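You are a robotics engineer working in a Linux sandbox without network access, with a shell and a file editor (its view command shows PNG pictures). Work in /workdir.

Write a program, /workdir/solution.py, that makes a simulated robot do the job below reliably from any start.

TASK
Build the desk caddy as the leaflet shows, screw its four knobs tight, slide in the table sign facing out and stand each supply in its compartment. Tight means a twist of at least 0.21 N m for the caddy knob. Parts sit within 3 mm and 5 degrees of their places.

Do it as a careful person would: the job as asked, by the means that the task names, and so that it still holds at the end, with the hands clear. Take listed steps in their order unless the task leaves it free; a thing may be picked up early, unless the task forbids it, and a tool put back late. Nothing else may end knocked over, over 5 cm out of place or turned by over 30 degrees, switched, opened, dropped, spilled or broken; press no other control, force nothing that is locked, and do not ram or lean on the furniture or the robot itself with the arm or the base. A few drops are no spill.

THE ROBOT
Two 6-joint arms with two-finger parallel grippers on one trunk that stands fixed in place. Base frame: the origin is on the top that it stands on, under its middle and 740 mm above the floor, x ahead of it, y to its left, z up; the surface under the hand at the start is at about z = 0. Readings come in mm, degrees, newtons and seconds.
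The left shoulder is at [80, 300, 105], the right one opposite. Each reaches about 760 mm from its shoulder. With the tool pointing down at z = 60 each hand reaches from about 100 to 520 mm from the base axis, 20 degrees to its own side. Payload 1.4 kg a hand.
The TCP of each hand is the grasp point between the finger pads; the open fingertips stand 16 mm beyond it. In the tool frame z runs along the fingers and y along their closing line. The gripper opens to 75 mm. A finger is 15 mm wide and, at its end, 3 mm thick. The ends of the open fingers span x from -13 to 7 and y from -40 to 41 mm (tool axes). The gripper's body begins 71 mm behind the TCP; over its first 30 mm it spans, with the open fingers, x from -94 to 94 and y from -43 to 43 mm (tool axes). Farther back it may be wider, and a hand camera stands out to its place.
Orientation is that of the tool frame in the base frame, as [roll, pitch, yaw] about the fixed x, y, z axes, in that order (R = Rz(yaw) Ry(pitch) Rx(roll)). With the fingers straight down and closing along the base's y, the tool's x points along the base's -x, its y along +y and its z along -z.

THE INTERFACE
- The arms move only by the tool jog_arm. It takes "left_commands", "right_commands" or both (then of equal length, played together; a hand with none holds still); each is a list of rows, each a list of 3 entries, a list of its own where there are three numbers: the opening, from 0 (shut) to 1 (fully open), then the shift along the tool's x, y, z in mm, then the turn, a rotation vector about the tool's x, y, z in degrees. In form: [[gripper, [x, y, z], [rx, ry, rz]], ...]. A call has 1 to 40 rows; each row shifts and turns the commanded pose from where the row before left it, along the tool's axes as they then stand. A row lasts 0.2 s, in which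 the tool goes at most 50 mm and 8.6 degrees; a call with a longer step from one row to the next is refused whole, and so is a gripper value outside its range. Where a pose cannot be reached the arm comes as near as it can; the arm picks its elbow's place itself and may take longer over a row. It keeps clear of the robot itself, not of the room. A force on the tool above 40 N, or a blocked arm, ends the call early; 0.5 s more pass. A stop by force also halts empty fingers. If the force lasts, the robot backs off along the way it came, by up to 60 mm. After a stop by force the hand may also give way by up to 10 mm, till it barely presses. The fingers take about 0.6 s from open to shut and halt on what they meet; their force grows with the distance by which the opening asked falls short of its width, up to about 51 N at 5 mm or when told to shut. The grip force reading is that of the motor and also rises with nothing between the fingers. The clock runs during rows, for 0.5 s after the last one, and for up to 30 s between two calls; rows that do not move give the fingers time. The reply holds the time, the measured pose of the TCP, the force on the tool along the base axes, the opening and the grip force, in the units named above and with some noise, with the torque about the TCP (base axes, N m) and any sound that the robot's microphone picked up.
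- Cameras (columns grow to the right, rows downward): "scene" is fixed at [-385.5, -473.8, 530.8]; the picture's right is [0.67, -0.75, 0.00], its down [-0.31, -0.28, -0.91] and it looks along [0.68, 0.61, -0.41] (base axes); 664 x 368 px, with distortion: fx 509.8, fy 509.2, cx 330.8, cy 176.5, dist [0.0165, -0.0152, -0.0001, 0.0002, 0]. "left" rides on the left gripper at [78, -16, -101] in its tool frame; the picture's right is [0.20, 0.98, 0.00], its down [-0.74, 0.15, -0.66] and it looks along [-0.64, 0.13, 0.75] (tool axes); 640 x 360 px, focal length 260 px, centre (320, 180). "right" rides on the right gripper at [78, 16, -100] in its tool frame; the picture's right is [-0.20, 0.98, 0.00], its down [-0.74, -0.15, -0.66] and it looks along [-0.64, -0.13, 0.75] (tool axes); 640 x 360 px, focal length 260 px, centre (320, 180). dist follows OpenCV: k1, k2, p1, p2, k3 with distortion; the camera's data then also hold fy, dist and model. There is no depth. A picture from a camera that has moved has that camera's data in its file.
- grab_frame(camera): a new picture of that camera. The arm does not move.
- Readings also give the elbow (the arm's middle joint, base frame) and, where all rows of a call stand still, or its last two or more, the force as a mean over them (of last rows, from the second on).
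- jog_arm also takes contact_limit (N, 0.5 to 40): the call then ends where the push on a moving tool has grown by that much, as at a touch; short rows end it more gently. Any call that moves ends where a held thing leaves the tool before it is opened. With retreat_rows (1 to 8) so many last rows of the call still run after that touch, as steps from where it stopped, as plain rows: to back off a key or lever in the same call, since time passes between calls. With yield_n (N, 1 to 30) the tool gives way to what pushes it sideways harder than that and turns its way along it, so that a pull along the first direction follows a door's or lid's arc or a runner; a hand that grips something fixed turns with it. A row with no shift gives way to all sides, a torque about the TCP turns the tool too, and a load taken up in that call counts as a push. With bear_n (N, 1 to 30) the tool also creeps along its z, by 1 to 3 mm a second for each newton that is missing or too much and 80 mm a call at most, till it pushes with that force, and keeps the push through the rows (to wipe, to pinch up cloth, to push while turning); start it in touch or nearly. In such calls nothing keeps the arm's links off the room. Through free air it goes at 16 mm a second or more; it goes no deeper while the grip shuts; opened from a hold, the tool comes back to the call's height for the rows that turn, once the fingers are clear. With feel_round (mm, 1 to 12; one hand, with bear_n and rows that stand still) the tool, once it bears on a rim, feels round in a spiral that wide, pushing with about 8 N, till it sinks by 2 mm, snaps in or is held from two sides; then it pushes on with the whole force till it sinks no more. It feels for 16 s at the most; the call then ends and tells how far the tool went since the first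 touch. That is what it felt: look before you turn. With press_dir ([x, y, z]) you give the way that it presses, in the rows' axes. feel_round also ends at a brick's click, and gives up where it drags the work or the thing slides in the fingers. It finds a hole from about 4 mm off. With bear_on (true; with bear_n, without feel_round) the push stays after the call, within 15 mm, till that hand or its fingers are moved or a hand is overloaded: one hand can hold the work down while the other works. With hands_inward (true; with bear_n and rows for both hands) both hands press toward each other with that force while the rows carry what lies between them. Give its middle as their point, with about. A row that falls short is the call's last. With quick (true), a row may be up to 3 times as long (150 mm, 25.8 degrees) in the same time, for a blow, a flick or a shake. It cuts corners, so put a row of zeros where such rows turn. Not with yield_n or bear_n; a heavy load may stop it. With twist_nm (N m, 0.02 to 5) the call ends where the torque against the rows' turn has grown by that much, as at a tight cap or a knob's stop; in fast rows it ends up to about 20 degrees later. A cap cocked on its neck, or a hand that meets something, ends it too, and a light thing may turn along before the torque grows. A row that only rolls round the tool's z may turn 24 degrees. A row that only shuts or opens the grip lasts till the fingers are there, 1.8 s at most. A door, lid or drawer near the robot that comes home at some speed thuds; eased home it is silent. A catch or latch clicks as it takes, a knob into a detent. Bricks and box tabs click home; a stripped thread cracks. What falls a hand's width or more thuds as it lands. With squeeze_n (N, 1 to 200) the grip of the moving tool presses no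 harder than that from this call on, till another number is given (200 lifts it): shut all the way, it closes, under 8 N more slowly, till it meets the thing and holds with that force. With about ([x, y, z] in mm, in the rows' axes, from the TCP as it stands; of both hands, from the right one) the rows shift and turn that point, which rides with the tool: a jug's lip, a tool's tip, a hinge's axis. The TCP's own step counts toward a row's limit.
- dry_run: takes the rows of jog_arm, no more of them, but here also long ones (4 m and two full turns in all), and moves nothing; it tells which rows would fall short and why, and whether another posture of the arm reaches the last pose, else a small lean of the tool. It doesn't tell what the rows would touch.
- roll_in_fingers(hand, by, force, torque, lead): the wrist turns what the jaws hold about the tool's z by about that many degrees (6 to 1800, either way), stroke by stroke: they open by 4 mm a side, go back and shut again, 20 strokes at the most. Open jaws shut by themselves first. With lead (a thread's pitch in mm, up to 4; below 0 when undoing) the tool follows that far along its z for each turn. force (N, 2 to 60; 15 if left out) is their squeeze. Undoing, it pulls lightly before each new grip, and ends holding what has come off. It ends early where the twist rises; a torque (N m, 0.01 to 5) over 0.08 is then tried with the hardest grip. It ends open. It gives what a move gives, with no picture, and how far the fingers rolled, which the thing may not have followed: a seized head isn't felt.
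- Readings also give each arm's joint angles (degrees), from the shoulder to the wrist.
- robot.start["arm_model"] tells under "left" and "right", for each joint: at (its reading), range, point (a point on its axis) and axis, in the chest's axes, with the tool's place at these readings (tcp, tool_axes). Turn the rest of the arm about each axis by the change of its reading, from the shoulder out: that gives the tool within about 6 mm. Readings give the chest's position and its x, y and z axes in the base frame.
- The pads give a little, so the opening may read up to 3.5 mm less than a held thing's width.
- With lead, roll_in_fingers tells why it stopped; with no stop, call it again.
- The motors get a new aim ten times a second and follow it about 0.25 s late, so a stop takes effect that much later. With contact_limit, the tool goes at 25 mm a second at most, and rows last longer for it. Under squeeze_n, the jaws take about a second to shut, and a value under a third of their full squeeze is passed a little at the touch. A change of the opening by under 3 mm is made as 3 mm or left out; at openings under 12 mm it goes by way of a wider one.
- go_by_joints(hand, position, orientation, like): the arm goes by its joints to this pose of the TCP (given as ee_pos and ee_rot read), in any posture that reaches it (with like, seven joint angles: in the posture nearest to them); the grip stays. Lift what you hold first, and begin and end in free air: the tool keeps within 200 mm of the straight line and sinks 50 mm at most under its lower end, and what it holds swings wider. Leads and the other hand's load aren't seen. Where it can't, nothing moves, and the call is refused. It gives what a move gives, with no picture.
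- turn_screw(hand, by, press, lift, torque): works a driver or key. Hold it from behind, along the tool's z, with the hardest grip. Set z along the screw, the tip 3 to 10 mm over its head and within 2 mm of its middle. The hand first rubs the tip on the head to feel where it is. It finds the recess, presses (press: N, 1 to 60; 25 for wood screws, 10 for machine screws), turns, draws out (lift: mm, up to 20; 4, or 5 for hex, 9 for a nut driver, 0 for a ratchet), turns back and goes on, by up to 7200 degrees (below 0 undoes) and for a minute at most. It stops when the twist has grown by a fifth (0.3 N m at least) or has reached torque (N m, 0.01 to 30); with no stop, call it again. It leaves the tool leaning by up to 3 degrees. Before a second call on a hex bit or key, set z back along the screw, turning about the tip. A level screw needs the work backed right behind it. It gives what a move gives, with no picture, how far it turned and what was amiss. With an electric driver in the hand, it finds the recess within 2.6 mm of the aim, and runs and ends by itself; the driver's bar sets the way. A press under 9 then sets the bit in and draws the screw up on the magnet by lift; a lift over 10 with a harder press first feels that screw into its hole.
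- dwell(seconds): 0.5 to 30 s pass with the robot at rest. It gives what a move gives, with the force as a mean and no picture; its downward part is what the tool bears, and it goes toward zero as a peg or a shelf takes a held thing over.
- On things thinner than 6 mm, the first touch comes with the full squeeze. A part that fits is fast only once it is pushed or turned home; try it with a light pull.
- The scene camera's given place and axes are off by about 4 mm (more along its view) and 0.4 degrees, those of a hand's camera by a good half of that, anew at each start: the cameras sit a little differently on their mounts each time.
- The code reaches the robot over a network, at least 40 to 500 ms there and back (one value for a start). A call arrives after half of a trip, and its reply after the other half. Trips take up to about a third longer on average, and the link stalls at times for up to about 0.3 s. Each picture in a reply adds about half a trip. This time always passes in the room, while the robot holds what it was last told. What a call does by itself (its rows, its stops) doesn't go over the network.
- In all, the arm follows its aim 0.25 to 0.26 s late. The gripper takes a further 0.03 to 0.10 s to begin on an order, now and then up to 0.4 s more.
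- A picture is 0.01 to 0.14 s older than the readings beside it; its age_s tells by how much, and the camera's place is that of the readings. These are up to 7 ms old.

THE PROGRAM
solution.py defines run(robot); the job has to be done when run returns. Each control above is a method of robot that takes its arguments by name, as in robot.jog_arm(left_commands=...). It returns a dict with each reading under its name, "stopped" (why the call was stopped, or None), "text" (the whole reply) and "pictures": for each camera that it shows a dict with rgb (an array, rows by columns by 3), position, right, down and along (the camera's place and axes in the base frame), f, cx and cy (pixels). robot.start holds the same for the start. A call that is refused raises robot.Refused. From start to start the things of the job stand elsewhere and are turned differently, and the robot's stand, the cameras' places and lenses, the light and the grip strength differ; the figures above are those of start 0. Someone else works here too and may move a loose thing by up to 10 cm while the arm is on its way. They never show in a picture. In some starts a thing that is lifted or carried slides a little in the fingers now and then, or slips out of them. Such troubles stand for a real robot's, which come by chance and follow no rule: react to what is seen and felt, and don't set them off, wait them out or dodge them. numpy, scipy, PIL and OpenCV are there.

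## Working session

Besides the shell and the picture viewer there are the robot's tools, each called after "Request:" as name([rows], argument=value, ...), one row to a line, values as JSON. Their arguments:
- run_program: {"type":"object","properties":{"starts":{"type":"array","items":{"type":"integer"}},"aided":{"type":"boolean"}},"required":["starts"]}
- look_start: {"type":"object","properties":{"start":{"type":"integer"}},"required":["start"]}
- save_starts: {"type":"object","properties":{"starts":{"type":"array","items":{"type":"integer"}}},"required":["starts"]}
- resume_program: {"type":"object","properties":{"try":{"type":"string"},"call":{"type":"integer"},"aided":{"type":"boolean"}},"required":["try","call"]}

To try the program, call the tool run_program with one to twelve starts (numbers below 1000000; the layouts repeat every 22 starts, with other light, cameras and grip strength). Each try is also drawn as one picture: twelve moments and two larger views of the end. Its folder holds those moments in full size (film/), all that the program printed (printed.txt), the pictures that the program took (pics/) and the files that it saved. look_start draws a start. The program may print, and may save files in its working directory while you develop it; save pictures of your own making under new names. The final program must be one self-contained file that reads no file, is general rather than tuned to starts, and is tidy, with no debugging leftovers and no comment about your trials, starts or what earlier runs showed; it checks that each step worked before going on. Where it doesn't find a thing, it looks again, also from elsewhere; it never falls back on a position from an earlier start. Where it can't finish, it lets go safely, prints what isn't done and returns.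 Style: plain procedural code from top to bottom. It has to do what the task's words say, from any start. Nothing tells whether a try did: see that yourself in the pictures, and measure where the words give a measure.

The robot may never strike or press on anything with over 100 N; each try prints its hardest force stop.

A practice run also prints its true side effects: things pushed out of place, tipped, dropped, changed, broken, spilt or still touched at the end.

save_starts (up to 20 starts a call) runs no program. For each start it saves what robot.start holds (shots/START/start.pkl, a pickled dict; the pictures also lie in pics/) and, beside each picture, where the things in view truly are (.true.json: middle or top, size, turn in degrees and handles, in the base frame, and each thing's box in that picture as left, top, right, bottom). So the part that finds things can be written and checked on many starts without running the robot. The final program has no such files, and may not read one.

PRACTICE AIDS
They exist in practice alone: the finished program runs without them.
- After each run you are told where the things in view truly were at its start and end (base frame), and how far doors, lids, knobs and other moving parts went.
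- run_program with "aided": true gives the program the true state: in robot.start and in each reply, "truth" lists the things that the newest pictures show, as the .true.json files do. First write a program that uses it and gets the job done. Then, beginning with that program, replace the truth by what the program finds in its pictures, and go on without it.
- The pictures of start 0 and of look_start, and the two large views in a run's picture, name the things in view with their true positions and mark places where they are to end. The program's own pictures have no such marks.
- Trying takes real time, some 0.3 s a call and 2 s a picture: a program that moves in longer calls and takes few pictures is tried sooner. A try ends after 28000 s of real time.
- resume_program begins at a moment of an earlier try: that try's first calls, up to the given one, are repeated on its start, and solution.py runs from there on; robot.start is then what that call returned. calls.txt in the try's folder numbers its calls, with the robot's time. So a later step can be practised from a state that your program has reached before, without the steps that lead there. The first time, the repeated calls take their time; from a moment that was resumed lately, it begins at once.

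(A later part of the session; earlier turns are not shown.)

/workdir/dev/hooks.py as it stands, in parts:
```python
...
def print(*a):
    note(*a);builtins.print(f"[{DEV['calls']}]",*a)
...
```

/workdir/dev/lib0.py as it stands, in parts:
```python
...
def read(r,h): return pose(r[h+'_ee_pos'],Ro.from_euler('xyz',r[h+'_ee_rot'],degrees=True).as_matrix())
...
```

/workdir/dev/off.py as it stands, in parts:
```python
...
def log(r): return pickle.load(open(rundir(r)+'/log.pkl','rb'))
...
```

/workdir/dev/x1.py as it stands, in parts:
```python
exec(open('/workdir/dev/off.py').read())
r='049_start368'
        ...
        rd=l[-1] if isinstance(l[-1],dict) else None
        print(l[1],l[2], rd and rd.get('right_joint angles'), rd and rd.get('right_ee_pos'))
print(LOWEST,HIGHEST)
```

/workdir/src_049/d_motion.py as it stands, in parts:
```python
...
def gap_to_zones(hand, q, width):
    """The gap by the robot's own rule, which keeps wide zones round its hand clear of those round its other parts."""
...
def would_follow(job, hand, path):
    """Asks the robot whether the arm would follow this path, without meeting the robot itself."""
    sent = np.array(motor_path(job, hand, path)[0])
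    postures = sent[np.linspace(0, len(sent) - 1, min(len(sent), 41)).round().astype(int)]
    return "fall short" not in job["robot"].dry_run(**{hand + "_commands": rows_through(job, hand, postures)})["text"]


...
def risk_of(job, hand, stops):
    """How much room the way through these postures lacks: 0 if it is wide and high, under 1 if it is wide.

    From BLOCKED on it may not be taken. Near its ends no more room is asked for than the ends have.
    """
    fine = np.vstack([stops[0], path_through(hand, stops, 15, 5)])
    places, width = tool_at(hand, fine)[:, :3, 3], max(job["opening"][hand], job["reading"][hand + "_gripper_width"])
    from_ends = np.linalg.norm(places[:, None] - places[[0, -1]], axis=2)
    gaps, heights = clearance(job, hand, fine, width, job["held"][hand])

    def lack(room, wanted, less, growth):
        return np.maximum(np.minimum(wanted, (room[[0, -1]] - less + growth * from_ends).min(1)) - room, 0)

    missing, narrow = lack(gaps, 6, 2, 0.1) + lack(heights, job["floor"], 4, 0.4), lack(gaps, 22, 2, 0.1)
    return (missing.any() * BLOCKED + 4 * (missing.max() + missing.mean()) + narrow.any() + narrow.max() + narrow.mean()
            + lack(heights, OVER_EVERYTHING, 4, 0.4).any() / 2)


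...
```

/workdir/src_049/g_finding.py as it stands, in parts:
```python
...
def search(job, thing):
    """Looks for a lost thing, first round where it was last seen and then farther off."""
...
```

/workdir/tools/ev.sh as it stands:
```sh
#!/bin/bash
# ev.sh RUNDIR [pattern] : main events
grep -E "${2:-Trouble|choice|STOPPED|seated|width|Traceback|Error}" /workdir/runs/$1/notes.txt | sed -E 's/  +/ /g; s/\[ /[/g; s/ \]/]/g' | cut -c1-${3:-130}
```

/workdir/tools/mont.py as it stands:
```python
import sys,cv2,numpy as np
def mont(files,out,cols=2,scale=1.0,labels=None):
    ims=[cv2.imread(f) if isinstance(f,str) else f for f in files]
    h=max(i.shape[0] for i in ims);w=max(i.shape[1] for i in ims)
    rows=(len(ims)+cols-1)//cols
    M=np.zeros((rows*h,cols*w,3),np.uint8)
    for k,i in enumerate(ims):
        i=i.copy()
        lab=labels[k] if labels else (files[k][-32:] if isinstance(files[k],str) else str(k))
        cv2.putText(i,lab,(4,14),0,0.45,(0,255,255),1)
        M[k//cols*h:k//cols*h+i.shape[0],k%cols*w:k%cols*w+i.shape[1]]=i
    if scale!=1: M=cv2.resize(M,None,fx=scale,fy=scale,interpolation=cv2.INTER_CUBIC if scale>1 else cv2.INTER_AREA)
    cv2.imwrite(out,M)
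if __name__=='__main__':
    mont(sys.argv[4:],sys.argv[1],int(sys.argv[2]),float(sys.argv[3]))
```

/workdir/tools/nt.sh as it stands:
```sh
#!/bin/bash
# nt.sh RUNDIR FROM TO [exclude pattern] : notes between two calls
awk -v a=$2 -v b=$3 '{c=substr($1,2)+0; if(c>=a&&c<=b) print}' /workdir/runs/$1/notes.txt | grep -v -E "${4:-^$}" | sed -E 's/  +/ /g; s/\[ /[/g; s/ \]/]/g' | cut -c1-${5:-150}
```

```bash
cd /workdir && cat src/bb_kinds.py; sed -n 80,140p dev/off.py
```

```text
# ---------------------------------------------------------------- the parts and supplies

def grasp_at(point, yaw=0, tilt=0, back=0):
    """The tool's pose in a thing's frame, with the middle of the pads at this point or back from it."""
    return pose(point, spin(Z, yaw) @ spin(Y, -tilt) @ DOWN) @ pose([2, 0, -back])


def grasps_round(height, step, tilts=(-55, -45, -30, -15, 0, 15, 30, 45, 55, 62)):
    return [grasp_at([0, 0, height], yaw, tilt, 9 * (abs(tilt) > 40)) for yaw in range(0, 360, step) for tilt in tilts]


def leaning(grasps, degrees):
    """The grasps with the hand leaning out of the pads' plane, about the fingertips."""
    tips, across = pose((grasps @ [0, 0, 12, 1])[..., :3]), np.cross([0, 0, 1], grasps[..., :3, Y])
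    return tips @ pose(R=Rotation.from_rotvec(across * np.expand_dims(degrees, -1), degrees=True).as_matrix()) @ inv(tips) @ grasps


def is_round(thing):
    return len(thing["model"]["low"]) == 0


def flattened(thing, grasps):
    """The grasps as they are once the thing has turned to lie flat between the pads."""
    grasps = leaning(grasps, np.degrees(np.arcsin(grasps[..., Z, Y])))
    turn = 0.0 if is_round(thing) else wrap(np.degrees(np.arctan2(grasps[..., Y, Y], grasps[..., X, Y])), 90)
    return pose(R=spin(Z, -turn)) @ grasps


def askew(thing, grasps):
    """By how many degrees the thing has to turn between the closing pads."""
    return np.degrees(np.linalg.norm((grasps - flattened(thing, grasps))[..., :3, Y], axis=-1))


def grasps_across(height, xs=(0,), y=0, centred=False):
    """Grasps by the faces of a plate; a centred one has the fingers' broad part in the middle, not their pads."""
    return [upright(x, y, 0, yaw) @ grasp_at([(0.32 * tilt - 9.9) * centred, 0, height], 0, tilt)
            for x in xs for yaw in (0, 180) for tilt in ((10, 20, 30) if centred else (-15, 0, 10, 20, 30))]


def kind(name, model, marks, grasps, thickness, seats, entry, count=1, look_alike=1,
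         rack=False, topples=False, handles=(), squeeze=200, steepest=35, swing=(), release=0, slack=1.8, margin=0):
    """What is known about one kind of thing.

    marks are points inside it, and look_alike counts the turns at which it looks much the same.
    It is found standing, in a rack or by itself, or, if it topples, also on its side, to be turned by an overhand grasp.
    seats are its places in the caddy; it begins to go in at entry above them and is let go within slack of release.
    There the hand may tilt by steepest and must be able to turn by swing.
    handles are grasps by which it can move the caddy once it is built in.
    A hand that passes it keeps off by margin more than usual.
    """
    rests = [pose([0, 0, RACK_FLOOR * rack])] + [pose([0, 0, thickness / 2], spin(Y, 90))] * topples
    return dict(name=name, model=model, marks=np.array(marks, float), colours=set(model["colours"]) - {OTHER},
                grasps=np.array(grasps), overhand=np.array(grasps_round(marks[0][Z] - 5, 180, (-104, -90, -76, 76, 90, 104))),
                thickness=thickness, seats=np.array(seats), entry=entry, count=count,
                signs=np.zeros(look_alike), rack=rack, rests=rests, handles=np.array(handles),
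                squeeze=squeeze, steepest=steepest, swing=swing, release=release, slack=slack, margin=margin,
                standoff=model["bounds"][1][Z] - grasps[0][Z, 3] + 42)


def centred(thing, rest):
    """The thing resting so, with its first mark over the origin."""
    return pose(apply(rest, thing["marks"][0]) * [-1, -1, 0]) @ rest


def rack_of(plate):
    """The part of a rack in which this plate stands."""
    reach = plate["model"]["bounds"][1][X] + 8
    return dict(model=make_model([(-reach, reach, -14, 14, -RACK_FLOOR, 13, BROWN)], step=20), pose=plate["pose"], margin=0)


def plate_marks(middle=44):
    return [(0, 0, middle)] + [(x, 0, z) for x in (-40, -15, 15, 40) for z in (36, 52)]


def wall_kind(name, colour, turn, grasps):
    return kind(name + " wall", WALL[colour], plate_marks(), grasps, 8.8, [upright(0, 0, 0, turn) @ upright(0, -STUD, FLOOR)],
                62.6, look_alike=2, rack=True, handles=grasps_across(56, (-24, 24), centred=True) if colour != RED else ())


def supply_kind(name, model, colour, height, x, y):
    return kind(name, model, [(0, 0, z) for z in (55, 20, 32, 44, 98)],
                grasps_round(height, 15) + grasps_round(56, 180, (-62, -55, -45, 45, 55, 62)),
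                2 * model["cylinders"][:, 2].max(), [upright(x, y, FLOOR, turn) for turn in range(0, 360, 15)], 62,
                topples=True, squeeze=15, slack=6, margin=5) | {"colours": {colour}}


RACK_FLOOR = 5.0
RACK_MARKS = [(x, y, 4) for x in (-22, 0, 22) for y in (-8, 8)]
POSTS = [kind("post", POST, [(0, 0, z) for z in (45, 30, 56)] + [(x, y, 50) for x in (-8, 8) for y in (-8, 8)],
              grasps_round(56, 90) + [grasp_at([0, 0, 59], yaw + turn, tilt, back) for yaw in range(0, 360, 90) for turn in (0, -12, 12)
                                      for tilt, back in ((-30, 13), (-35, 13), (-40, 13), (30, 4), (50, 4), (58, 4))],
              24, [upright(x, y, POCKET_FLOOR, 90 * k) for k, (x, y) in enumerate(CORNERS)], 73.5,
              count=4, look_alike=4, topples=True, handles=grasps_round(56, 90, (-30, -15, 0, 15, 30, 45)))]
WALLS = [wall_kind("red", RED, 0, grasps_across(53.5, y=2.2, centred=True))] + [
    wall_kind(name, colour, turn, grasps_across(46, y=2.2)) for name, colour, turn in
    (("yellow", YELLOW, 90), ("green", GREEN, 180), ("blue", BLUE, 270))]
LOWERS = [kind("lower divider", LOWER, plate_marks(24), grasps_across(44), 4,
               [upright(0, 0, FLOOR, turn) for turn in (0, 180)], 62, rack=True)]
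UPPERS = [kind("upper divider", UPPER, plate_marks(), grasps_across(50, (-25, 25), centred=True), 4,
               [upright(0, 0, FLOOR, turn) for turn in (90, 270)], 62, rack=True)]
KNOBS = [kind("knob", KNOB, [(0, 0, 8)] + [(x, y, 7) for x in (-6, 6) for y in (-6, 6)],
              [grasp_at([0, 0, height], yaw, tilt, 12) @ pose([-2, 0, 0]) for yaw in range(0, 360, 15)
               for tilt, height in ((0, 8), (20, 8), (40, 8), (-20, 9), (-30, 10), (-40, 11))], 27.6,
              [upright(x, y, RIM + 0.6, turn) for x, y in CORNERS for turn in range(0, 360, 15)], 7.4,
              count=4, steepest=5, swing=(-25, -50, -75, -100))]
SIGNS = [kind("table sign", SIGN, [(x, 0, z) for x in (0, -17, 17) for z in (42, 28)],
              [grasp_at([0, 0, 34], yaw, tilt, 17) @ pose([-4, 0, 0]) for yaw in (0, 180) for tilt in (-15, 0, 15, 30)]
              + [leaning(upright(0, 0, 0, yaw) @ grasp_at([x, 0, 41], 0, tilt, 16), lean)
                 for yaw in (0, 180) for x in (0, -12, 12) for tilt in (-22, -28, -34, -40) for lean in range(-18, 19, 6)], 3,
              [upright(0, -58.45, 38)], 34.3, look_alike=2, rack=True, steepest=42, release=4)]
SUPPLIES = [supply_kind("glue bottle", BOTTLE, TEAL, 82, 25, 25),
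            supply_kind("crayon tube", CRAYONS, ORANGE, 88, -25, -25),
            supply_kind("glue stick", STICK, PURPLE, 95, 25, -25),
            supply_kind("pencil tube", PENCILS, BLACK, 98, -25, 25)]
STEPS = [POSTS, WALLS, LOWERS, UPPERS, KNOBS, SIGNS] + [[supply] for supply in SUPPLIES]
KINDS = SUPPLIES + WALLS + UPPERS + LOWERS + SIGNS + POSTS + KNOBS


        if l[0]=='call':
            for t in l[4].get('truth') or []: out[t['name'],tuple(np.round(t['centre']))]=t
    return list(out.values())
def report(job,tr):
    pairs=[]
    for t in job['things']:
        key=t['name'].split()[0].replace('caddy','base');c=[u for u in tr if key in u['name'] and (key!='glue' or t['name'] in u['name'])]
        if t['state']=='lost': print('  LOST',t['name'],[u['centre'] for u in c]);continue
        if not c: print('  ?',t['name'],t['pose'][:2,3]);continue
        pairs.append((t,min(c,key=lambda u:np.linalg.norm(t['pose'][:2,3]-u['centre'][:2]))))
    A=np.array([t['pose'][:3,3] for t,u in pairs]);B=np.array([u['centre'] for t,u in pairs])
    x=least_squares(lambda x:(apply(upright(x[0],x[1],0,x[2]),A)-B)[:,:2].ravel(),[0,0,0.],loss='cauchy',f_scale=4).x;D=np.linalg.norm((apply(upright(x[0],x[1],0,x[2]),A)-B)[:,:2],axis=1);print('  frame',x,'median',np.median(D).round(1))
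    for (t,u),d in zip(pairs,D):
        a=wrap(yaw_of(t['pose'])+x[2]-u['yaw'],360 if len(t['signs'])>1 else 180) if has_heading(t) else 0
        if d>10 or abs(a)>8: print('  OFF',t['name'],t['pose'][:2,3],u['centre'],round(d),round(a),t['signs'])
def relinked(job):
    for t in job['things'][1:]: t.update({a:b for a,b in [k for k in KINDS if k['name']==t['name']][0].items() if a!='signs'})
    return job
def last_ck(r,call):
    return relinked(ck(r,max(c for c in (int(f.split('_')[-1][:-4]) for f in glob.glob(rundir(r)+'/ck_*.pkl')) if c<=call)))
def gaps_by_term(job,hand,q,width):
    q=q[None];(c,r),(L,lr)=arm_balls(job,hand,q,width);out=[]
    for nm,C,R in (('hand',c,r),('link',L,lr)):
        for t in standing_things(job)+job['racks']:
            g=[gap_to_thing(t,C[:,i:i+1],R[i:i+1])[0] for i in range(len(R))];out.append((min(g),nm,int(np.argmin(g)),t.get('name','rack')))
        out+=[(gap_to_room(job,C,R)[0],nm,'room'),(gap_to_balls(C,R,MAST_BALLS[:,:3],MAST_BALLS[:,3])[0],nm,'mast')]
        for k,(a,b) in enumerate(arm_balls(job,other(hand),PARKED,75)): out.append((gap_to_balls(C,R,a,b)[0],nm,'parked',k))
    out+=[(gap_to_balls(c,r,COLUMN_BALLS[:,:3],COLUMN_BALLS[:,3])[0],'column'),(gap_to_balls(c,r,L[:,:5],lr[:5])[0],'self')]
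    return [(round(float(o[0]),1),)+o[1:] for o in sorted(out,key=lambda o:o[0])[:5]]
```

```bash
cd /workdir && bash tools/nt.sh 049_start368 1400 1505 "lag\|settle\|locate\|reach miss" 210 | cut -c1-200 | head -90
```

```text
[1400 2386s] turn 35.0 False 0.09 [-0.8, 0.2, 13.4] 26.5 19.59 [0.02, 0.15] [0.67 -0.04] [-0.05 4.08 2.17 -1.53 1.09 33.89]
[1400 2386s] PULLED [-0.09 0. 0.01 -0.03 -0.02 0.04 -0.05 0. -0.03 0.01] 0.08
[1403 2390s] locate caddy 0.73 0.74 [-0.81 -0.68 -0.09 -0.07 -0.03 -0.08]
[1403 2390s] settle [-0.16 -2.26 -2.19 0.46 -0.17 -0.09]
[1404 2393s] settle [0.73 0.21 -0.03 0.15 0.22 0.1]
[1405 2395s] width 26.8 27.6
[1406 2398s] STOPPED jog_arm stopped in row 11 (right hand): the torque grew by the amount asked; the commanded pose is now the measured one
[1406 2398s] turn 231.0 True -0.06 [-1.4, -2.9, 0.5] 26.8 20.74 [-0.11, -0.08] [0.18 -0.01] [-1.77 1.8 -0.17 -0.18 -1.8 -173.33]
[1409 2403s] locate caddy 0.73 0.74 [-0.97 -0.14 0.04 0. -0.01 -0.03]
[1409 2403s] settle [1.8 0.21 0.38 -0.24 -0.1 0.28]
[1410 2407s] width 26.8 27.6
[1411 2408s] turn 3.5 False 0.05 [0.8, -1.7, 12.3] 26.8 19.14 [0.53, -0.05] [0.68 -0.03] [-0.79 3.56 2.38 -1.52 -0.3 2.77]
[1412 2410s] turn 7.0 False 0.08 [2.1, -0.2, 12.8] 26.8 19.17 [0.19, 0.1] [0.68 -0.03] [-0.99 3.56 2.36 -1.42 -0.25 6.07]
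[1413 2412s] turn 10.5 False 0.08 [0.8, -2.9, 12.4] 26.8 19.12 [0.26, 0.0] [0.68 -0.03] [-0.89 3.67 2.41 -1.52 -0.12 9.77]
[1414 2413s] turn 14.0 False 0.09 [2.6, -0.7, 13.0] 26.8 19.05 [0.16, 0.18] [0.68 -0.03] [-1.09 3.68 2.48 -1.53 0. 13.17]
[1415 2415s] turn 17.5 False 0.13 [0.1, -1.2, 12.4] 26.8 18.9 [0.51, -0.05] [0.68 -0.03] [-0.12 4.16 2.62 -1.64 0.1 16.87]
[1416 2416s] turn 21.0 False 0.07 [-0.2, -1.7, 13.5] 26.8 18.93 [0.39, 0.02] [0.68 -0.03] [-0.51 4.07 2.6 -1.56 0.23 20.47]
[1417 2418s] turn 24.5 False 0.09 [-0.5, -1.8, 13.2] 26.8 18.97 [0.53, -0.1] [0.68 -0.03] [-0.14 4.22 2.55 -1.7 0.4 24.07]
[1418 2420s] turn 28.0 False 0.07 [-0.8, -1.4, 12.8] 26.8 18.91 [0.2, -0.04] [0.68 -0.03] [0.33 4.49 2.61 -1.66 0.62 27.27]
[1419 2421s] turn 31.5 False 0.1 [-0.3, -1.3, 11.4] 26.8 19.04 [0.52, -0.13] [0.68 -0.03] [0.11 4.51 2.47 -1.86 0.87 30.77]
[1420 2423s] turn 35.0 False 0.1 [-0.5, -0.2, 13.6] 26.8 18.97 [0.1, 0.07] [0.68 -0.03] [0.18 4.67 2.54 -1.65 1.13 33.96]
[1420 2423s] PULLED [-0.03 0. 0. 0.01 0.05 -0.01 0.01 -0.01 0.02 0.02] 0.08
[1423 2426s] locate caddy 0.75 0.76 [0.08 -0.93 0.27 -0.04 -0.03 0.08]
[1423 2426s] settle [0.77 -0.19 -1.04 -0.34 -0.16 0.16]
[1424 2430s] width 26.5 27.6
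[1425 2433s] STOPPED jog_arm stopped in row 10 (right hand): the torque grew by the amount asked; the commanded pose is now the measured one
[1425 2433s] turn 231.0 True -0.08 [-2.0, -2.8, 0.8] 26.5 20.87 [0.0, -0.02] [0.18 -0.01] [-4.19 4.18 1.4 -0.39 2.38 171.65]
[1428 2437s] locate caddy 0.75 0.74 [0.38 0.19 -0.41 0.01 0.03 -0.52]
[1428 2437s] settle [2.41 0.24 -2.64 -0.23 -0.04 -0.66]
[1429 2440s] settle [-0.3 -1.81 -1.19 0.37 0.11 -0.26]
[1430 2442s] width 26.8 27.6
[1431 2443s] turn 3.5 False 0.08 [0.3, -2.1, 13.7] 26.8 20.31 [0.42, -0.02] [0.68 -0.06] [-0.17 2.65 0.69 -1.34 -0.41 2.02]
[1432 2445s] turn 7.0 False 0.11 [0.8, -1.4, 13.8] 26.8 20.36 [0.13, -0.1] [0.68 -0.06] [0.04 2.56 0.65 -1.44 -0.26 5.61]
[1433 2446s] turn 10.5 False 0.05 [0.9, 0.0, 13.7] 26.8 20.39 [0.44, -0.05] [0.68 -0.06] [0.04 2.67 0.61 -1.54 -0.22 9.11]
[1434 2448s] turn 14.0 False 0.06 [1.3, -0.1, 14.9] 26.8 20.32 [0.08, 0.15] [0.68 -0.06] [0.13 2.79 0.68 -1.35 -0.05 12.41]
[1435 2450s] turn 17.5 False 0.09 [0.7, 0.1, 14.8] 26.8 20.36 [0.11, 0.15] [0.68 -0.06] [0.13 2.81 0.64 -1.38 0.19 16.01]
[1436 2451s] turn 21.0 False 0.1 [0.4, -1.5, 12.9] 26.8 20.41 [0.41, -0.03] [0.68 -0.06] [0.72 2.97 0.59 -1.49 0.3 19.91]
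[1437 2453s] turn 24.5 False 0.09 [-1.2, -1.3, 13.4] 26.8 20.26 [0.4, -0.08] [0.68 -0.06] [1.4 3.14 0.74 -1.61 0.39 23.4]
[1438 2454s] turn 28.0 False 0.12 [-1.1, -0.7, 14.6] 26.8 20.28 [-0.03, 0.09] [0.68 -0.06] [1.27 3.17 0.71 -1.48 0.64 26.4]
[1439 2456s] turn 31.5 False 0.11 [0.2, -1.1, 12.5] 26.8 20.32 [0.27, 0.06] [0.68 -0.06] [1.26 3.21 0.67 -1.57 0.94 30.2]
[1440 2458s] turn 35.0 False 0.05 [-0.9, 0.4, 13.5] 26.8 20.25 [-0.03, 0.07] [0.68 -0.06] [1.43 3.26 0.75 -1.43 1.1 33.2]
[1440 2458s] PULLED [0. 0.03 -0.03 -0.02 0.01 0.02 0.01 0.04 0.03 -0.03] 0.08
[1443 2461s] locate caddy 0.72 0.74 [-0.18 -0.07 0.09 0.06 0.07 -0.16]
[1443 2461s] settle [-0.72 -0.68 -1.29 0.07 0.1 -0.22]
[1444 2465s] width 26.8 27.6
[1445 2468s] STOPPED jog_arm stopped in row 10 (right hand): the torque grew by the amount asked; the commanded pose is now the measured one
[1445 2468s] turn 231.0 True -0.04 [-0.1, -3.3, -0.4] 26.8 21.94 [0.18, 0.09] [0.18 -0.01] [-1.55 3.81 -0.05 -0.23 3.39 176.07]
[1448 2473s] locate caddy 0.78 0.74 [-0.66 -0.84 0.83 0.01 -0.14 -3.09]
[1448 2473s] settle [4.14 -0.75 -1.42 -0.09 -0.09 -2.21]
[1449 2475s] settle [-1.3 -1.83 0.37 0.55 -0.11 -0.7]
[1450 2477s] width 26.8 27.6
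[1451 2479s] turn 3.5 False 0.02 [0.1, -1.1, 13.6] 26.8 19.15 [0.3, -0.11] [0.67 -0.1] [-1.56 2.49 1.54 -1.23 -0.4 2.91]
[1452 2480s] turn 7.0 False 0.02 [1.6, 0.7, 14.4] 26.8 19.18 [-0.08, 0.1] [0.67 -0.1] [-1.67 2.4 1.51 -1.23 -0.34 6.11]
[1453 2482s] turn 10.5 False 0.09 [1.3, -0.4, 14.3] 26.8 19.22 [0.3, 0.0] [0.67 -0.1] [-1.56 2.32 1.47 -1.33 -0.2 9.71]
[1454 2484s] turn 14.0 False 0.1 [0.2, -0.5, 13.1] 26.8 19.26 [0.29, 0.03] [0.67 -0.1] [-1.47 2.24 1.44 -1.43 -0.07 13.2]
[1455 2485s] turn 17.5 False 0.09 [0.0, 0.1, 14.9] 26.8 19.2 [0.22, 0.09] [0.67 -0.1] [-0.87 2.28 1.49 -1.43 0.07 17.]
[1456 2487s] turn 21.0 False 0.07 [0.2, -1.5, 12.8] 26.8 19.16 [0.45, -0.13] [0.67 -0.1] [-0.09 2.62 1.53 -1.55 0.27 20.8]
[1457 2488s] turn 24.5 False 0.08 [-0.4, -1.1, 14.2] 26.8 19.18 [0.28, -0.01] [0.67 -0.1] [-0.02 2.55 1.5 -1.48 0.4 23.8]
[1458 2490s] turn 28.0 False 0.08 [-0.3, 1.0, 13.1] 26.8 19.21 [0.0, 0.0] [0.67 -0.1] [0.06 2.59 1.47 -1.35 0.66 26.89]
[1459 2491s] turn 31.5 False 0.13 [-0.2, -1.3, 12.5] 26.8 19.14 [0.14, 0.13] [0.67 -0.1] [0.24 2.54 1.54 -1.41 0.86 30.39]
[1460 2493s] turn 35.0 False 0.11 [-0.7, -1.0, 12.4] 26.8 19.17 [0.33, -0.12] [0.67 -0.1] [0.22 2.4 1.51 -1.47 1.06 34.19]
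[1460 2493s] PULLED [-0.06 -0.06 0.01 0.02 0.01 -0.01 0. 0. 0.05 0.03] 0.08
[1463 2496s] locate caddy 0.72 0.75 [0.41 0.36 -0.69 -0.14 -0.04 -0.34]
[1463 2496s] settle [-1.44 -1. -0.34 0.15 -0.23 -0.65]
[1464 2500s] width 26.8 27.6
[1465 2503s] STOPPED jog_arm stopped in row 10 (right hand): the torque grew by the amount asked; the commanded pose is now the measured one
[1465 2503s] turn 231.0 True -0.07 [-1.9, -4.5, -1.5] 26.8 22.16 [0.14, 0.05] [0.18 -0.03] [-4.26 6.7 0.09 -0.76 3.96 173.85]
[1468 2507s] locate caddy 0.76 0.74 [-1.3 -3.48 0.05 0.1 0.25 -4.72]
[1468 2507s] settle [4.84 -2.82 -1.19 0.21 0.11 -5.47]
[1469 2509s] settle [-0.5 -0.03 -0.85 0.25 0.12 -0.37]
[1470 2512s] width 26.5 27.6
[1471 2514s] turn 3.5 False 0.1 [1.6, -0.8, 12.8] 26.5 20.06 [0.13, -0.01] [0.67 -0.15] [-0.04 2.4 1.81 -1.35 0.06 2.83]
[1472 2515s] turn 7.0 False 0.05 [1.0, 0.3, 13.2] 26.5 20.1 [0.01, 0.04] [0.67 -0.15] [0.15 2.5 1.77 -1.36 0.18 5.83]
[1473 2517s] turn 10.5 False 0.04 [-0.4, -1.8, 11.5] 26.5 20.05 [0.41, -0.1] [0.67 -0.15] [1.08 2.75 1.81 -1.44 0.29 9.93]
[1474 2518s] turn 14.0 False 0.07 [-0.1, 1.1, 13.2] 26.5 20.18 [0.25, -0.1] [0.67 -0.15] [1.05 2.67 1.68 -1.36 0.42 13.13]
[1475 2520s] turn 17.5 False 0.07 [0.1, -1.7, 12.4] 26.5 20.11 [0.29, -0.1] [0.67 -0.15] [1.05 2.72 1.75 -1.36 0.53 16.83]
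[1476 2521s] turn 21.0 False 0.09 [0.2, 0.4, 12.8] 26.5 20.14 [0.23, -0.06] [0.67 -0.15] [1.02 2.65 1.72 -1.52 0.81 19.83]
[1477 2523s] turn 24.5 False 0.12 [-0.7, -0.4, 12.9] 26.5 20.07 [0.16, -0.08] [0.67 -0.15] [1.2 2.68 1.79 -1.45 0.92 23.32]
[1478 2525s] turn 28.0 False 0.15 [-1.5, -1.7, 12.8] 26.5 20.1 [0.3, -0.12] [0.67 -0.15] [1.17 2.64 1.76 -1.37 1.03 27.12]
[1479 2526s] turn 31.5 False 0.07 [-1.0, -0.6, 13.7] 26.5 20.12 [0.05, -0.09] [0.67 -0.15] [1.23 2.59 1.74 -1.22 1.17 30.22]
[1480 2528s] turn 35.0 False 0.11 [-0.5, 0.6, 13.1] 26.5 20.14 [-0.04, -0.04] [0.67 -0.15] [1.2 2.66 1.72 -1.15 1.28 33.92]
[1480 2528s] PULLED [0.02 -0.03 -0.04 -0.01 -0.01 0.01 0.04 0.07 -0.01 0.03] 0.08
[1483 2531s] locate caddy 0.73 0.76 [-0.96 0.49 -0.18 -0.04 -0.13 0.07]
[1483 2531s] settle [-0.01 0.81 -0.71 -0.1 -0.22 -0.2]
[1484 2535s] width 26.5 27.6
[1485 2536s] turn 0.0 False -0.03 [-0.6, -0.1, 10.7] 26.5 20.71 [0.41, -0.1] [0.49 -0.1] [0.61 4.04 2.41 -1.25 -0.08 -0.26]
[1486 2548s] turn 231.0 False 0.12 [1.3, 2.2, 11.0] 26.8 19.14 [0.13, -0.06] [0.49 -0.1] [-1.77 7.89 3.96 -1.74 -4.37 -136.4]
[1489 2554s] locate caddy 0.77 0.73 [-2.54 -2.69 0.67 0.01 -0.16 -1.97]
[1489 2554s] settle [2.26 -4.28 -1.97 -0.21 -0.22 -2.17]
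[1490 2556s] settle [1.45 -1.85 -1.09 0.24 0.04 0.03]
```

```bash
cd /workdir && for s in 354 356 359 360 363 364 368; do echo "== $s"; grep -c "STOPPED" runs/049_start$s/notes.txt; grep "PULLED" runs/049_start$s/notes.txt | awk '{print $1}' | tr '\n' ' ' | cut -c1-400; echo; tail -1 runs/049_start$s/notes.txt | cut -c1-100; done; for r in runs/047_* runs/048_* runs/046_* runs/045_*; do echo $r $(grep -c STOPPED $r/notes.txt) $(grep -c PULLED $r/notes.txt); done
```

```text
== 354
12
[671 [774 [898 [915 [1023 [1044 [1063 [1083 [1103 [1123 [1144 [1159 

[1384 2228s] real time 3079.04
== 356
12
[604 [630 [650 [670 [695 [714 [823 [957 [1064 [1084 [1104 [1157 [1177 

[1382 2828s] real time 3783.34
== 359
6
[932 [1028 [1136 [1263 [1284 [1304 

[1494 2782s] real time 3628.94
== 360
29
[704 [730 [751 [764 [827 [847 [867 [887 [907 [927 [947 [967 [986 [1007 [1027 [1048 [1068 [1088 [1162 [1192 [1259 [1279 [1300 [1326 [1346 [1416 [1458 [1559 

[1843 2932s] real time 4212.57
== 363
4
[652 [756 [895 [1043 

[1255 2292s] real time 2900.7
== 364
9
[671 [698 [719 [740 [754 [881 [1037 [1056 [1261 

[1467 2319s] real time 3230.95
== 368
26
[707 [727 [747 [767 [787 [814 [940 [966 [1057 [1077 [1097 [1117 [1137 [1157 [1177 [1198 [1222 [1319 [1339 [1359 [1379 [1400 [1420 [1440 [1460 [1480 [1501 

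[1649 2834s] real time 4162.32
runs/047_start347 0 0
runs/048_start272 0 0
runs/048_start284 0 0
runs/046_start347 0 1
runs/045_start330 0 0
runs/045_start331 4 5
runs/045_start332 0 0
runs/045_start334 0 0
runs/045_start336 4 4
runs/045_start339 11 12
runs/045_start340 5 4
runs/045_start342 0 0
runs/045_start344 7 9
runs/045_start346 0 0
runs/045_start347 5 8
runs/045_start351 4 4
```

```bash
cd /workdir && for s in 354 356 359 360 363 364 368; do echo "== $s"; grep "PULLED" runs/049_start$s/notes.txt | python3 -c "
import sys,re
for l in sys.stdin:
    v=[float(x) for x in re.search(r'PULLED \[(.*?)\]',l).group(1).split()]
    if max(v)>0.085: print(l.split()[0],v)
"; grep -A1 "STOPPED" runs/049_start$s/notes.txt | grep " turn " | awk '{printf "%s/%s/%s ", $4,$6,$NF}'; echo; done
```

```text
== 354
[671 [0.1, 0.18, 0.22, 0.32, 0.3, 0.39]
[774 [0.03, 0.05, 0.09, 0.13, 0.18, 0.25, 0.24, 0.29, 0.36]
[915 [0.07, 0.13, 0.16, 0.18, 0.26, 0.36]
[1159 [0.18, 0.25, 0.35, 0.36]
231.0/-0.1/126.77] 231.0/-0.11/-161.16] 238.0/-0.03/38.71] 238.0/-0.04/77.11] 245.0/-0.01/-115.78] 245.0/-0.09/-175.72] 245.0/-0.06/-159.43] 245.0/-0.1/-156.51] 245.0/-0.09/] 245.0/-0.13/165.81] 245.0/-0.08/179.57] 245.0/0.01/-166.31] 
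== 356
[714 [0.1, 0.16, 0.15, 0.26, 0.27, 0.36]
[823 [0.1, 0.13, 0.16, 0.17, 0.27, 0.32, 0.3]
[957 [0.18, 0.23, 0.3, 0.28, 0.39]
[1157 [0.24, 0.23, 0.27, 0.24, 0.17, 0.14, 0.23, 0.2, 0.21, 0.23]
[1177 [0.17, 0.14, 0.18, 0.18, 0.33, 0.35]
231.0/-0.04/-129.84] 231.0/-0.05/-144.18] 231.0/-0.03/-152.15] 231.0/-0.02/-151.06] 231.0/-0.02/-150.32] 231.0/-0.08/] 231.0/-0.08/-155.73] 224.0/-0.04/52.96] 224.0/-0.05/67.69] 224.0/-0.06/59.08] 224.0/-0.02/-137.79] 224.0/-0.02/] 
== 359
[932 [0.18, 0.34, 0.2, 0.35]
[1028 [0.28, 0.27, 0.37]
[1136 [0.15, 0.27, 0.25, 0.24, 0.26, 0.29, 0.33]
[1263 [0.01, 0.03, 0.06, 0.06, 0.09, 0.06, 0.09, 0.11, 0.01, 0.06]
[1284 [0.09, 0.03, 0.08, 0.08, 0.04, 0.05, 0.06, 0.06, 0.05, 0.04]
[1304 [0.3, 0.32, 0.27]
231.0/-0.11/-133.87] 238.0/-0.08/161.14] 224.0/-0.08/] 238.0/-0.01/-122.62] 238.0/-0.12/-164.41] 238.0/-0.08/148.08] 
== 360
[764 [0.29, 0.4]
[1192 [0.25, 0.23, 0.33, 0.26, 0.4]
[1458 [0.15, 0.19, 0.3, 0.34, 0.44]
[1559 [0.02, 0.04, 0.06, 0.22, 0.18, 0.2, 0.3, 0.24, 0.47]
238.0/-0.06/-162.58] 238.0/-0.11/-138.69] 238.0/-0.04/73.66] 238.0/-0.08/44.85] 238.0/-0.03/-122.75] 238.0/-0.11/90.86] 238.0/-0.11/69.06] 238.0/-0.12/70.61] 238.0/-0.1/42.62] 238.0/-0.05/48.16] 238.0/-0.11/] 238.0/-0.1/50.93] 238.0/-0.08/30.92] 238.0/-0.11/69.91] 238.0/-0.13/66.12] 238.0/-0.03/63.05] 238.0/-0.1/48.58] 238.0/-0.01/38.57] 105.0/-0.04/67.83] 105.0/-0.08/97.01] 182.0/-0.12/21.22] 182.0/-0.14/32.09] 182.0/-0.03/130.29] 182.0/-0.13/62.29] 182.0/-0.13/29.45] 119.0/0.0/118.51] 119.0/-0.02/102.79] 231.0/-0.08/] 
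== 363
[652 [0.13, 0.27, 0.23, 0.16, 0.32, 0.35]
[756 [0.27, 0.23, 0.34, 0.26, 0.33]
[895 [0.32, 0.31, 0.25]
[1043 [0.23, 0.22, 0.36]
231.0/-0.05/-140.43] 231.0/-0.09/5.17] 210.0/0.0/178.36] 238.0/-0.13/-136.53] 
== 364
[754 [0.23, 0.25, 0.36]
[881 [0.2, 0.28, 0.27, 0.28, 0.32]
[1056 [0.15, 0.21, 0.16, 0.26, 0.32, 0.27, 0.43]
[1261 [0.21, 0.13, 0.21, 0.27, 0.39]
231.0/-0.1/169.89] 231.0/-0.04/34.95] 231.0/0.0/35.93] 231.0/-0.04/44.29] 231.0/-0.1/] 231.0/-0.02/117.61] 224.0/-0.08/-168.28] 224.0/-0.06/33.21] 224.0/-0.01/111.41] 
== 368
[814 [0.17, 0.19, 0.24, 0.24, 0.12, 0.3, 0.29, 0.21, 0.39]
[940 [0.2, 0.21, 0.17, 0.22, 0.28, 0.3, 0.26, 0.25, 0.23, 0.27]
[966 [0.24, 0.14, 0.23, 0.23, 0.21, 0.29, 0.27, 0.28, 0.32]
[1222 [0.17, 0.15, 0.2, 0.29, 0.34, 0.57]
[1501 [0.22, 0.34, 0.37]
231.0/-0.02/-129.31] 231.0/-0.04/-137.48] 231.0/-0.09/-170.57] 231.0/-0.08/-158.92] 231.0/-0.07/-146.47] 231.0/-0.03/144.43] 203.0/-0.06/] 231.0/-0.08/176.63] 231.0/-0.07/175.65] 231.0/-0.13/-177.04] 231.0/-0.08/169.05] 231.0/-0.09/178.38] 231.0/-0.1/-169.65] 231.0/-0.12/-177.42] 231.0/-0.05/41.09] 231.0/-0.09/79.75] 231.0/-0.06/65.68] 231.0/-0.08/-159.16] 231.0/-0.08/-173.13] 231.0/-0.09/172.63] 231.0/-0.12/-175.02] 231.0/-0.06/-173.33] 231.0/-0.08/171.65] 231.0/-0.04/176.07] 231.0/-0.07/173.85] 231.0/-0.11/28.14] 
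```

```bash
cd /workdir && bash tools/nt.sh 049_start360 845 872 "lag\|settle\|reach miss" 200 | cut -c1-200; bash tools/nt.sh 049_start360 1120 1135 "lag\|reach miss" 200 | cut -c1-200;  bash tools/nt.sh 049_start360 1344 1354 "lag\|reach miss" 200 | cut -c1-200
```

```text
[845 1295s] turn 28.0 False 0.08 [0.4, -3.9, 12.3] 26.3 19.67 [0.56, -0.28] [0.31 -0.62] [-2.72 -0.27 2.47 -0.23 -1.62 26.51]
[846 1296s] turn 31.5 False 0.12 [0.8, -4.1, 12.1] 26.3 20.08 [0.29, -0.25] [0.31 -0.62] [-2.88 -0.66 2.06 0.03 -1.7 29.91]
[847 1298s] turn 35.0 False 0.08 [1.2, -3.0, 12.2] 26.3 20.18 [0.51, -0.21] [0.31 -0.62] [-3.19 -0.89 1.96 0.05 -1.64 33.51]
[847 1298s] PULLED [0.05 0.04 0.01 -0.03 -0.03 0. -0.01 0. 0.04 0.] 0.08
[850 1301s] locate caddy 0.65 0.76 [0.49 0.65 0.18 0.01 0.3 -0.28]
[850 1301s] settle [1.89 1.74 -1.58 0.37 -0.22 0.04]
[851 1303s] settle [-1.64 0.35 0.15 0.05 0.09 -0.45]
[852 1305s] width 26.5 27.6
[853 1307s] STOPPED jog_arm stopped in row 6 (right hand): the torque grew by the amount asked; the commanded pose is now the measured one
[853 1307s] turn 238.0 True -0.11 [-0.4, 1.7, 1.4] 26.5 20.69 [0.25, -0.01] [0.08 -0.17] [0.08 -1.48 1.16 -0.22 -1.38 69.06]
[856 1310s] locate caddy 0.6 0.78 [0.85 -0.73 0.51 0.04 0.05 0.03]
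[856 1310s] settle [-0.18 0.83 0.12 0.02 -0.24 0.37]
[857 1313s] width 27.0 27.6
[858 1314s] turn 3.5 False 0.09 [5.9, -0.7, 11.8] 27.0 18.86 [0.14, -0.13] [0.31 -0.63] [-2.44 0.85 3.51 -0.39 -1.09 2.96]
[859 1316s] turn 7.0 False 0.02 [4.5, -2.9, 10.5] 27.0 19.16 [0.38, -0.19] [0.31 -0.63] [-2.5 1.04 3.21 -0.37 -1.15 6.46]
[860 1317s] turn 10.5 False 0.07 [3.5, -2.4, 9.6] 27.0 19.86 [0.4, -0.29] [0.31 -0.63] [-2.5 0.82 2.51 -0.16 -1.19 9.86]
[861 1319s] turn 14.0 False 0.1 [0.7, -2.3, 12.3] 27.0 19.56 [0.29, -0.26] [0.31 -0.63] [-2.4 0.63 2.81 -0.05 -1.23 13.36]
[862 1320s] turn 17.5 False 0.08 [2.0, -3.2, 11.0] 27.0 19.46 [0.49, -0.23] [0.31 -0.63] [-2.21 0.48 2.91 -0.13 -1.29 16.96]
[863 1322s] turn 21.0 False 0.11 [2.0, -2.6, 11.4] 27.0 19.57 [0.36, -0.3] [0.31 -0.63] [-2.16 0.38 2.8 -0.08 -1.54 20.06]
[864 1323s] turn 24.5 False 0.06 [2.1, -3.7, 10.1] 27.0 19.27 [0.76, -0.29] [0.31 -0.63] [-2.69 -0.37 3.09 -0.06 -1.59 23.96]
[865 1325s] turn 28.0 False 0.06 [1.1, -4.1, 10.8] 27.0 19.48 [0.66, -0.34] [0.31 -0.63] [-2.51 -0.52 2.89 0.06 -1.62 27.56]
[866 1326s] turn 31.5 False 0.07 [1.3, -5.0, 12.1] 27.0 19.39 [0.74, -0.38] [0.31 -0.63] [-2.66 -0.91 2.98 0.01 -1.79 30.65]
[867 1327s] turn 35.0 False 0.03 [-0.6, -4.4, 10.5] 27.0 19.69 [0.81, -0.49] [0.31 -0.63] [-2.58 -0.78 2.67 0.03 -1.84 34.05]
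[867 1327s] PULLED [0.01 -0.06 -0.01 0.02 0. 0.03 -0.02 -0.02 -0.01 -0.05] 0.08
[870 1331s] locate caddy 0.62 0.75 [1.66 0.79 0.04 0.05 -0.16 -0.72]
[870 1331s] settle [1.36 1.26 -1.65 -0.05 0.12 -0.55]
[871 1332s] settle [-1.83 0.65 1.26 -0.06 -0.18 -0.45]
[872 1334s] width 27.0 27.6
[1120 1694s] locate caddy 0.64 0.74 [0.87 0.8 0.11 -0.17 -0.18 -0.4]
[1120 1694s] settle [1.43 0.53 -1.14 0.01 0.07 -0.02]
[1121 1697s] width 26.3 27.6
[1122 1698s] turn 238.0 False 0.01 [-3.1, -1.0, 4.0] 26.3 22.15 [0.37, -0.34] [0.05 -0.17] [-2.76 -1.62 0.07 -0.27 -0.8 19.91]
[1125 1700s] locate caddy 0.66 0.78 [1.42 1.39 -0.1 0. -0.03 -1.14]
[1125 1700s] settle [3.31 1.87 -1.91 -0. 0.09 -1.36]
[1126 1702s] settle [-0.98 1.06 0.73 -0.41 -0.11 -0.06]
[1127 1705s] width 27.0 27.6
[1128 1706s] Trouble: a pose is out of reach
[1130 1709s] CHECKPOINT before knob
[1130 1709s] choice tightening_plans tighten right knob 16
[1134 1715s] locate caddy 0.73 0.66 [-0.84 -0.49 -0.29 -0.31 -0.13 -0.32]
[1135 1715s] reach miss [-0.18 -0.36 -15.14 0.37 0.31 -0.19]
[1344 2037s] turn 28.0 False 0.06 [0.0, 2.0, 14.3] 26.5 20.43 [-0.3, -0.17] [-0.64 -0.15] [-5.86 2.89 2.51 -1.53 -1.31 26.62]
[1345 2039s] turn 31.5 False 0.1 [0.3, 1.0, 14.4] 26.5 20.38 [-0.21, -0.21] [-0.64 -0.15] [-4.96 2.9 2.57 -1.58 -1.2 30.02]
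[1346 2040s] turn 35.0 False 0.12 [-0.7, 1.8, 15.6] 26.5 20.35 [-0.16, -0.19] [-0.64 -0.15] [-4.7 2.89 2.61 -1.65 -0.99 33.51]
[1346 2040s] PULLED [-0.14 0.04 0.05 0.03 0.04 0.06 0.01 -0.02 0.02 0.04] 0.08
[1349 2044s] locate caddy 0.8 0.71 [0.52 0.82 0.11 0.07 -0.05 0.07]
[1349 2044s] settle [-3.35 -2.66 -0.96 0.15 0.18 0.56]
[1350 2045s] Trouble: a pose is out of reach
[1351 2046s] CHECKPOINT before knob
[1351 2046s] choice tightening_plans tighten right knob 19
[1352 2046s] eased way 0.0
```

```bash
cd /workdir && cat > dev/x2.py <<'EOF'
exec(open('/workdir/dev/off.py').read())
r,a,b,h=sys.argv[1],int(sys.argv[2]),int(sys.argv[3]),sys.argv[4]
for l in log(r):
    if l[0]=='call' and a<=l[1]<=b:
        rd=l[-1] if isinstance(l[-1],dict) else None
        t=rd and rd.get('text','')
        extra=''
        if t and ('out of reach' in t or 'fall short' in t): extra=t[:330].replace('\n',' | ')
        if rd and rd.get(h+'_joint angles'):
            q=np.delete(rd[h+'_joint angles'],2); print(l[1],l[2],q, rd.get(h+'_ee_pos'),'zones',gap_to_zones(h,q,rd[h+'_gripper_width']).round(1),extra)
        elif extra: print(l[1],l[2],extra)
EOF
python3 dev/x2.py 049_start360 1119 1129 right; python3 dev/x2.py 049_start360 1346 1351 right; for r in "490 495" "615 619" "697 701"; do python3 dev/x2.py 049_start359 $r left; python3 dev/x2.py 049_start359 $r right | tail -2; done; bash tools/ev.sh 049_start359 "choice\|Trouble" 150 | sed -n 8,30p
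```

```text
1119 jog_arm [103.5 -15.6 124.3  71.5  90.3 -85.5] [57.7, -99.0, 97.5] zones 22.2 
1121 jog_arm [103.7 -15.6 124.3  71.8  90.5 -85.6] [57.4, -99.8, 97.8] zones 22.9 
1122 jog_arm [102.7 -11.6 121.3  71.   89.7 -66.8] [55.2, -98.3, 97.5] zones 6.2 
1123 jog_arm [102.6 -11.7 121.2  71.1  90.  -66.8] [56.7, -98.8, 98.2] zones 6.6 
1124 jog_arm [103.5 -15.7 124.2  71.7  90.2 -85.7] [57.5, -99.1, 98.2] zones 22.8 
1126 jog_arm [104.6 -14.7 124.1  71.2  90.  -83.3] [53.1, -98.9, 95.6] zones 18.5 
1127 jog_arm [104.4 -14.3 123.6  71.3  89.9 -83.4] [53.0, -97.1, 96.2] zones 17.0 
1128 jog_arm [104.5 -14.2 123.6  71.1  89.8 -81.6] [51.9, -97.6, 95.7] zones 16.2 t: 1705.6 | left_ee_pos: [263.0, 353.8, 334.0] | left_ee_rot: [-180.0, 49.6, -165.2] | left_wrist_force: [0.1, -0.8, 0.8] | left_moment: [-0.01, 0.0, 0.0] | left_gripper_width: 21.3 | left_finger_force: 0.1 | left_joint angles: [-14.9, -29.8, 0.0, 84.9, 75.2, 89.9, -0.1] | left_elbow: [-47.1, 270.8, 334.0] | right_ee_pos: [51.9, -97.6, 95.7] | righ
1129 jog_arm [104.5 -13.5 123.8  71.   88.2 -81.2] [47.6, -99.9, 91.6] zones 14.6 
1346 jog_arm [-16.3 -29.9  83.7  75.5  89.8  -0.7] [260.7, -358.4, 340.6] zones 118.9 
1347 jog_arm [-16.3 -29.9  83.7  75.5  89.8  -0.7] [260.7, -358.3, 340.6] zones 118.9 
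1348 jog_arm [-16.2 -29.9  83.7  75.5  89.8  -0.7] [260.7, -358.3, 340.6] zones 118.9 
1350 jog_arm [-16.2 -29.9  83.7  75.5  89.8  -0.7] [260.7, -358.3, 340.6] zones 118.9 t: 2044.8 | left_ee_pos: [105.1, -14.0, 100.2] | left_ee_rot: [-179.6, -0.9, -137.3] | left_wrist_force: [2.5, -3.4, 1.3] | left_moment: [0.04, -0.01, -0.05] | left_gripper_width: 55.4 | left_finger_force: 0.0 | left_joint angles: [74.4, 4.5, 0.0, 105.7, 69.0, 89.4, 117.1] | left_elbow: [71.0, 261.1, 368.0] | left hand out of reach, approached as
1351 jog_arm [-16.2 -29.9  83.7  75.5  89.8  -0.7] [260.7, -358.3, 340.6] zones 118.9 
492 jog_arm [ 73.7  42.1  44.6  69.5 108.4  43.7] [225.0, -179.6, 140.9] zones 117.5 
494 jog_arm [ 73.4  42.5  44.8  69.1 108.4  43.6] [227.6, -179.7, 137.5] zones 117.4 
495 jog_arm [ 73.4  45.6  34.9  75.7 108.4  43.6] [227.9, -180.7, 155.4] zones 119.1 
494 jog_arm [-16.7 -30.1  85.2  74.6  88.8  -0.8] [262.9, -357.8, 335.5] zones 118.6 
495 jog_arm [-16.7 -30.1  85.2  74.6  88.8  -0.8] [262.9, -357.8, 335.6] zones 118.6 
616 jog_arm [72.  42.  43.9 73.2 92.6 17.9] [204.0, -161.7, 138.6] zones 118.9 
618 jog_arm [72.  41.6 45.4 71.7 92.5 17.7] [204.4, -163.2, 135.9] zones 117.1 
619 jog_arm [71.8 44.  35.6 77.9 92.3 17.5] [206.0, -164.4, 159.4] zones 130.1 
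618 jog_arm [-16.4 -29.6  83.9  74.8  88.9  -0.8] [264.4, -357.4, 340.8] zones 120.4 
619 jog_arm [-16.4 -29.6  83.9  74.8  88.9  -0.8] [264.4, -357.4, 340.8] zones 120.4 
698 jog_arm [71.7 37.8 50.8 69.1 89.3  6.5] [202.6, -154.1, 141.0] zones 121.1 
700 jog_arm [71.  38.5 48.4 70.3 88.   5.9] [206.2, -155.8, 146.8] zones 126.5 
701 jog_arm [70.9 40.6 42.4 74.4 87.9  5.9] [207.1, -156.3, 156.6] zones 131.4 
700 jog_arm [-16.3 -29.9  84.7  74.8  89.2  -0.6] [263.3, -357.8, 336.7] zones 119.1 
701 jog_arm [-16.3 -29.9  84.7  74.8  89.2  -0.6] [263.3, -357.7, 336.8] zones 119.1 
```

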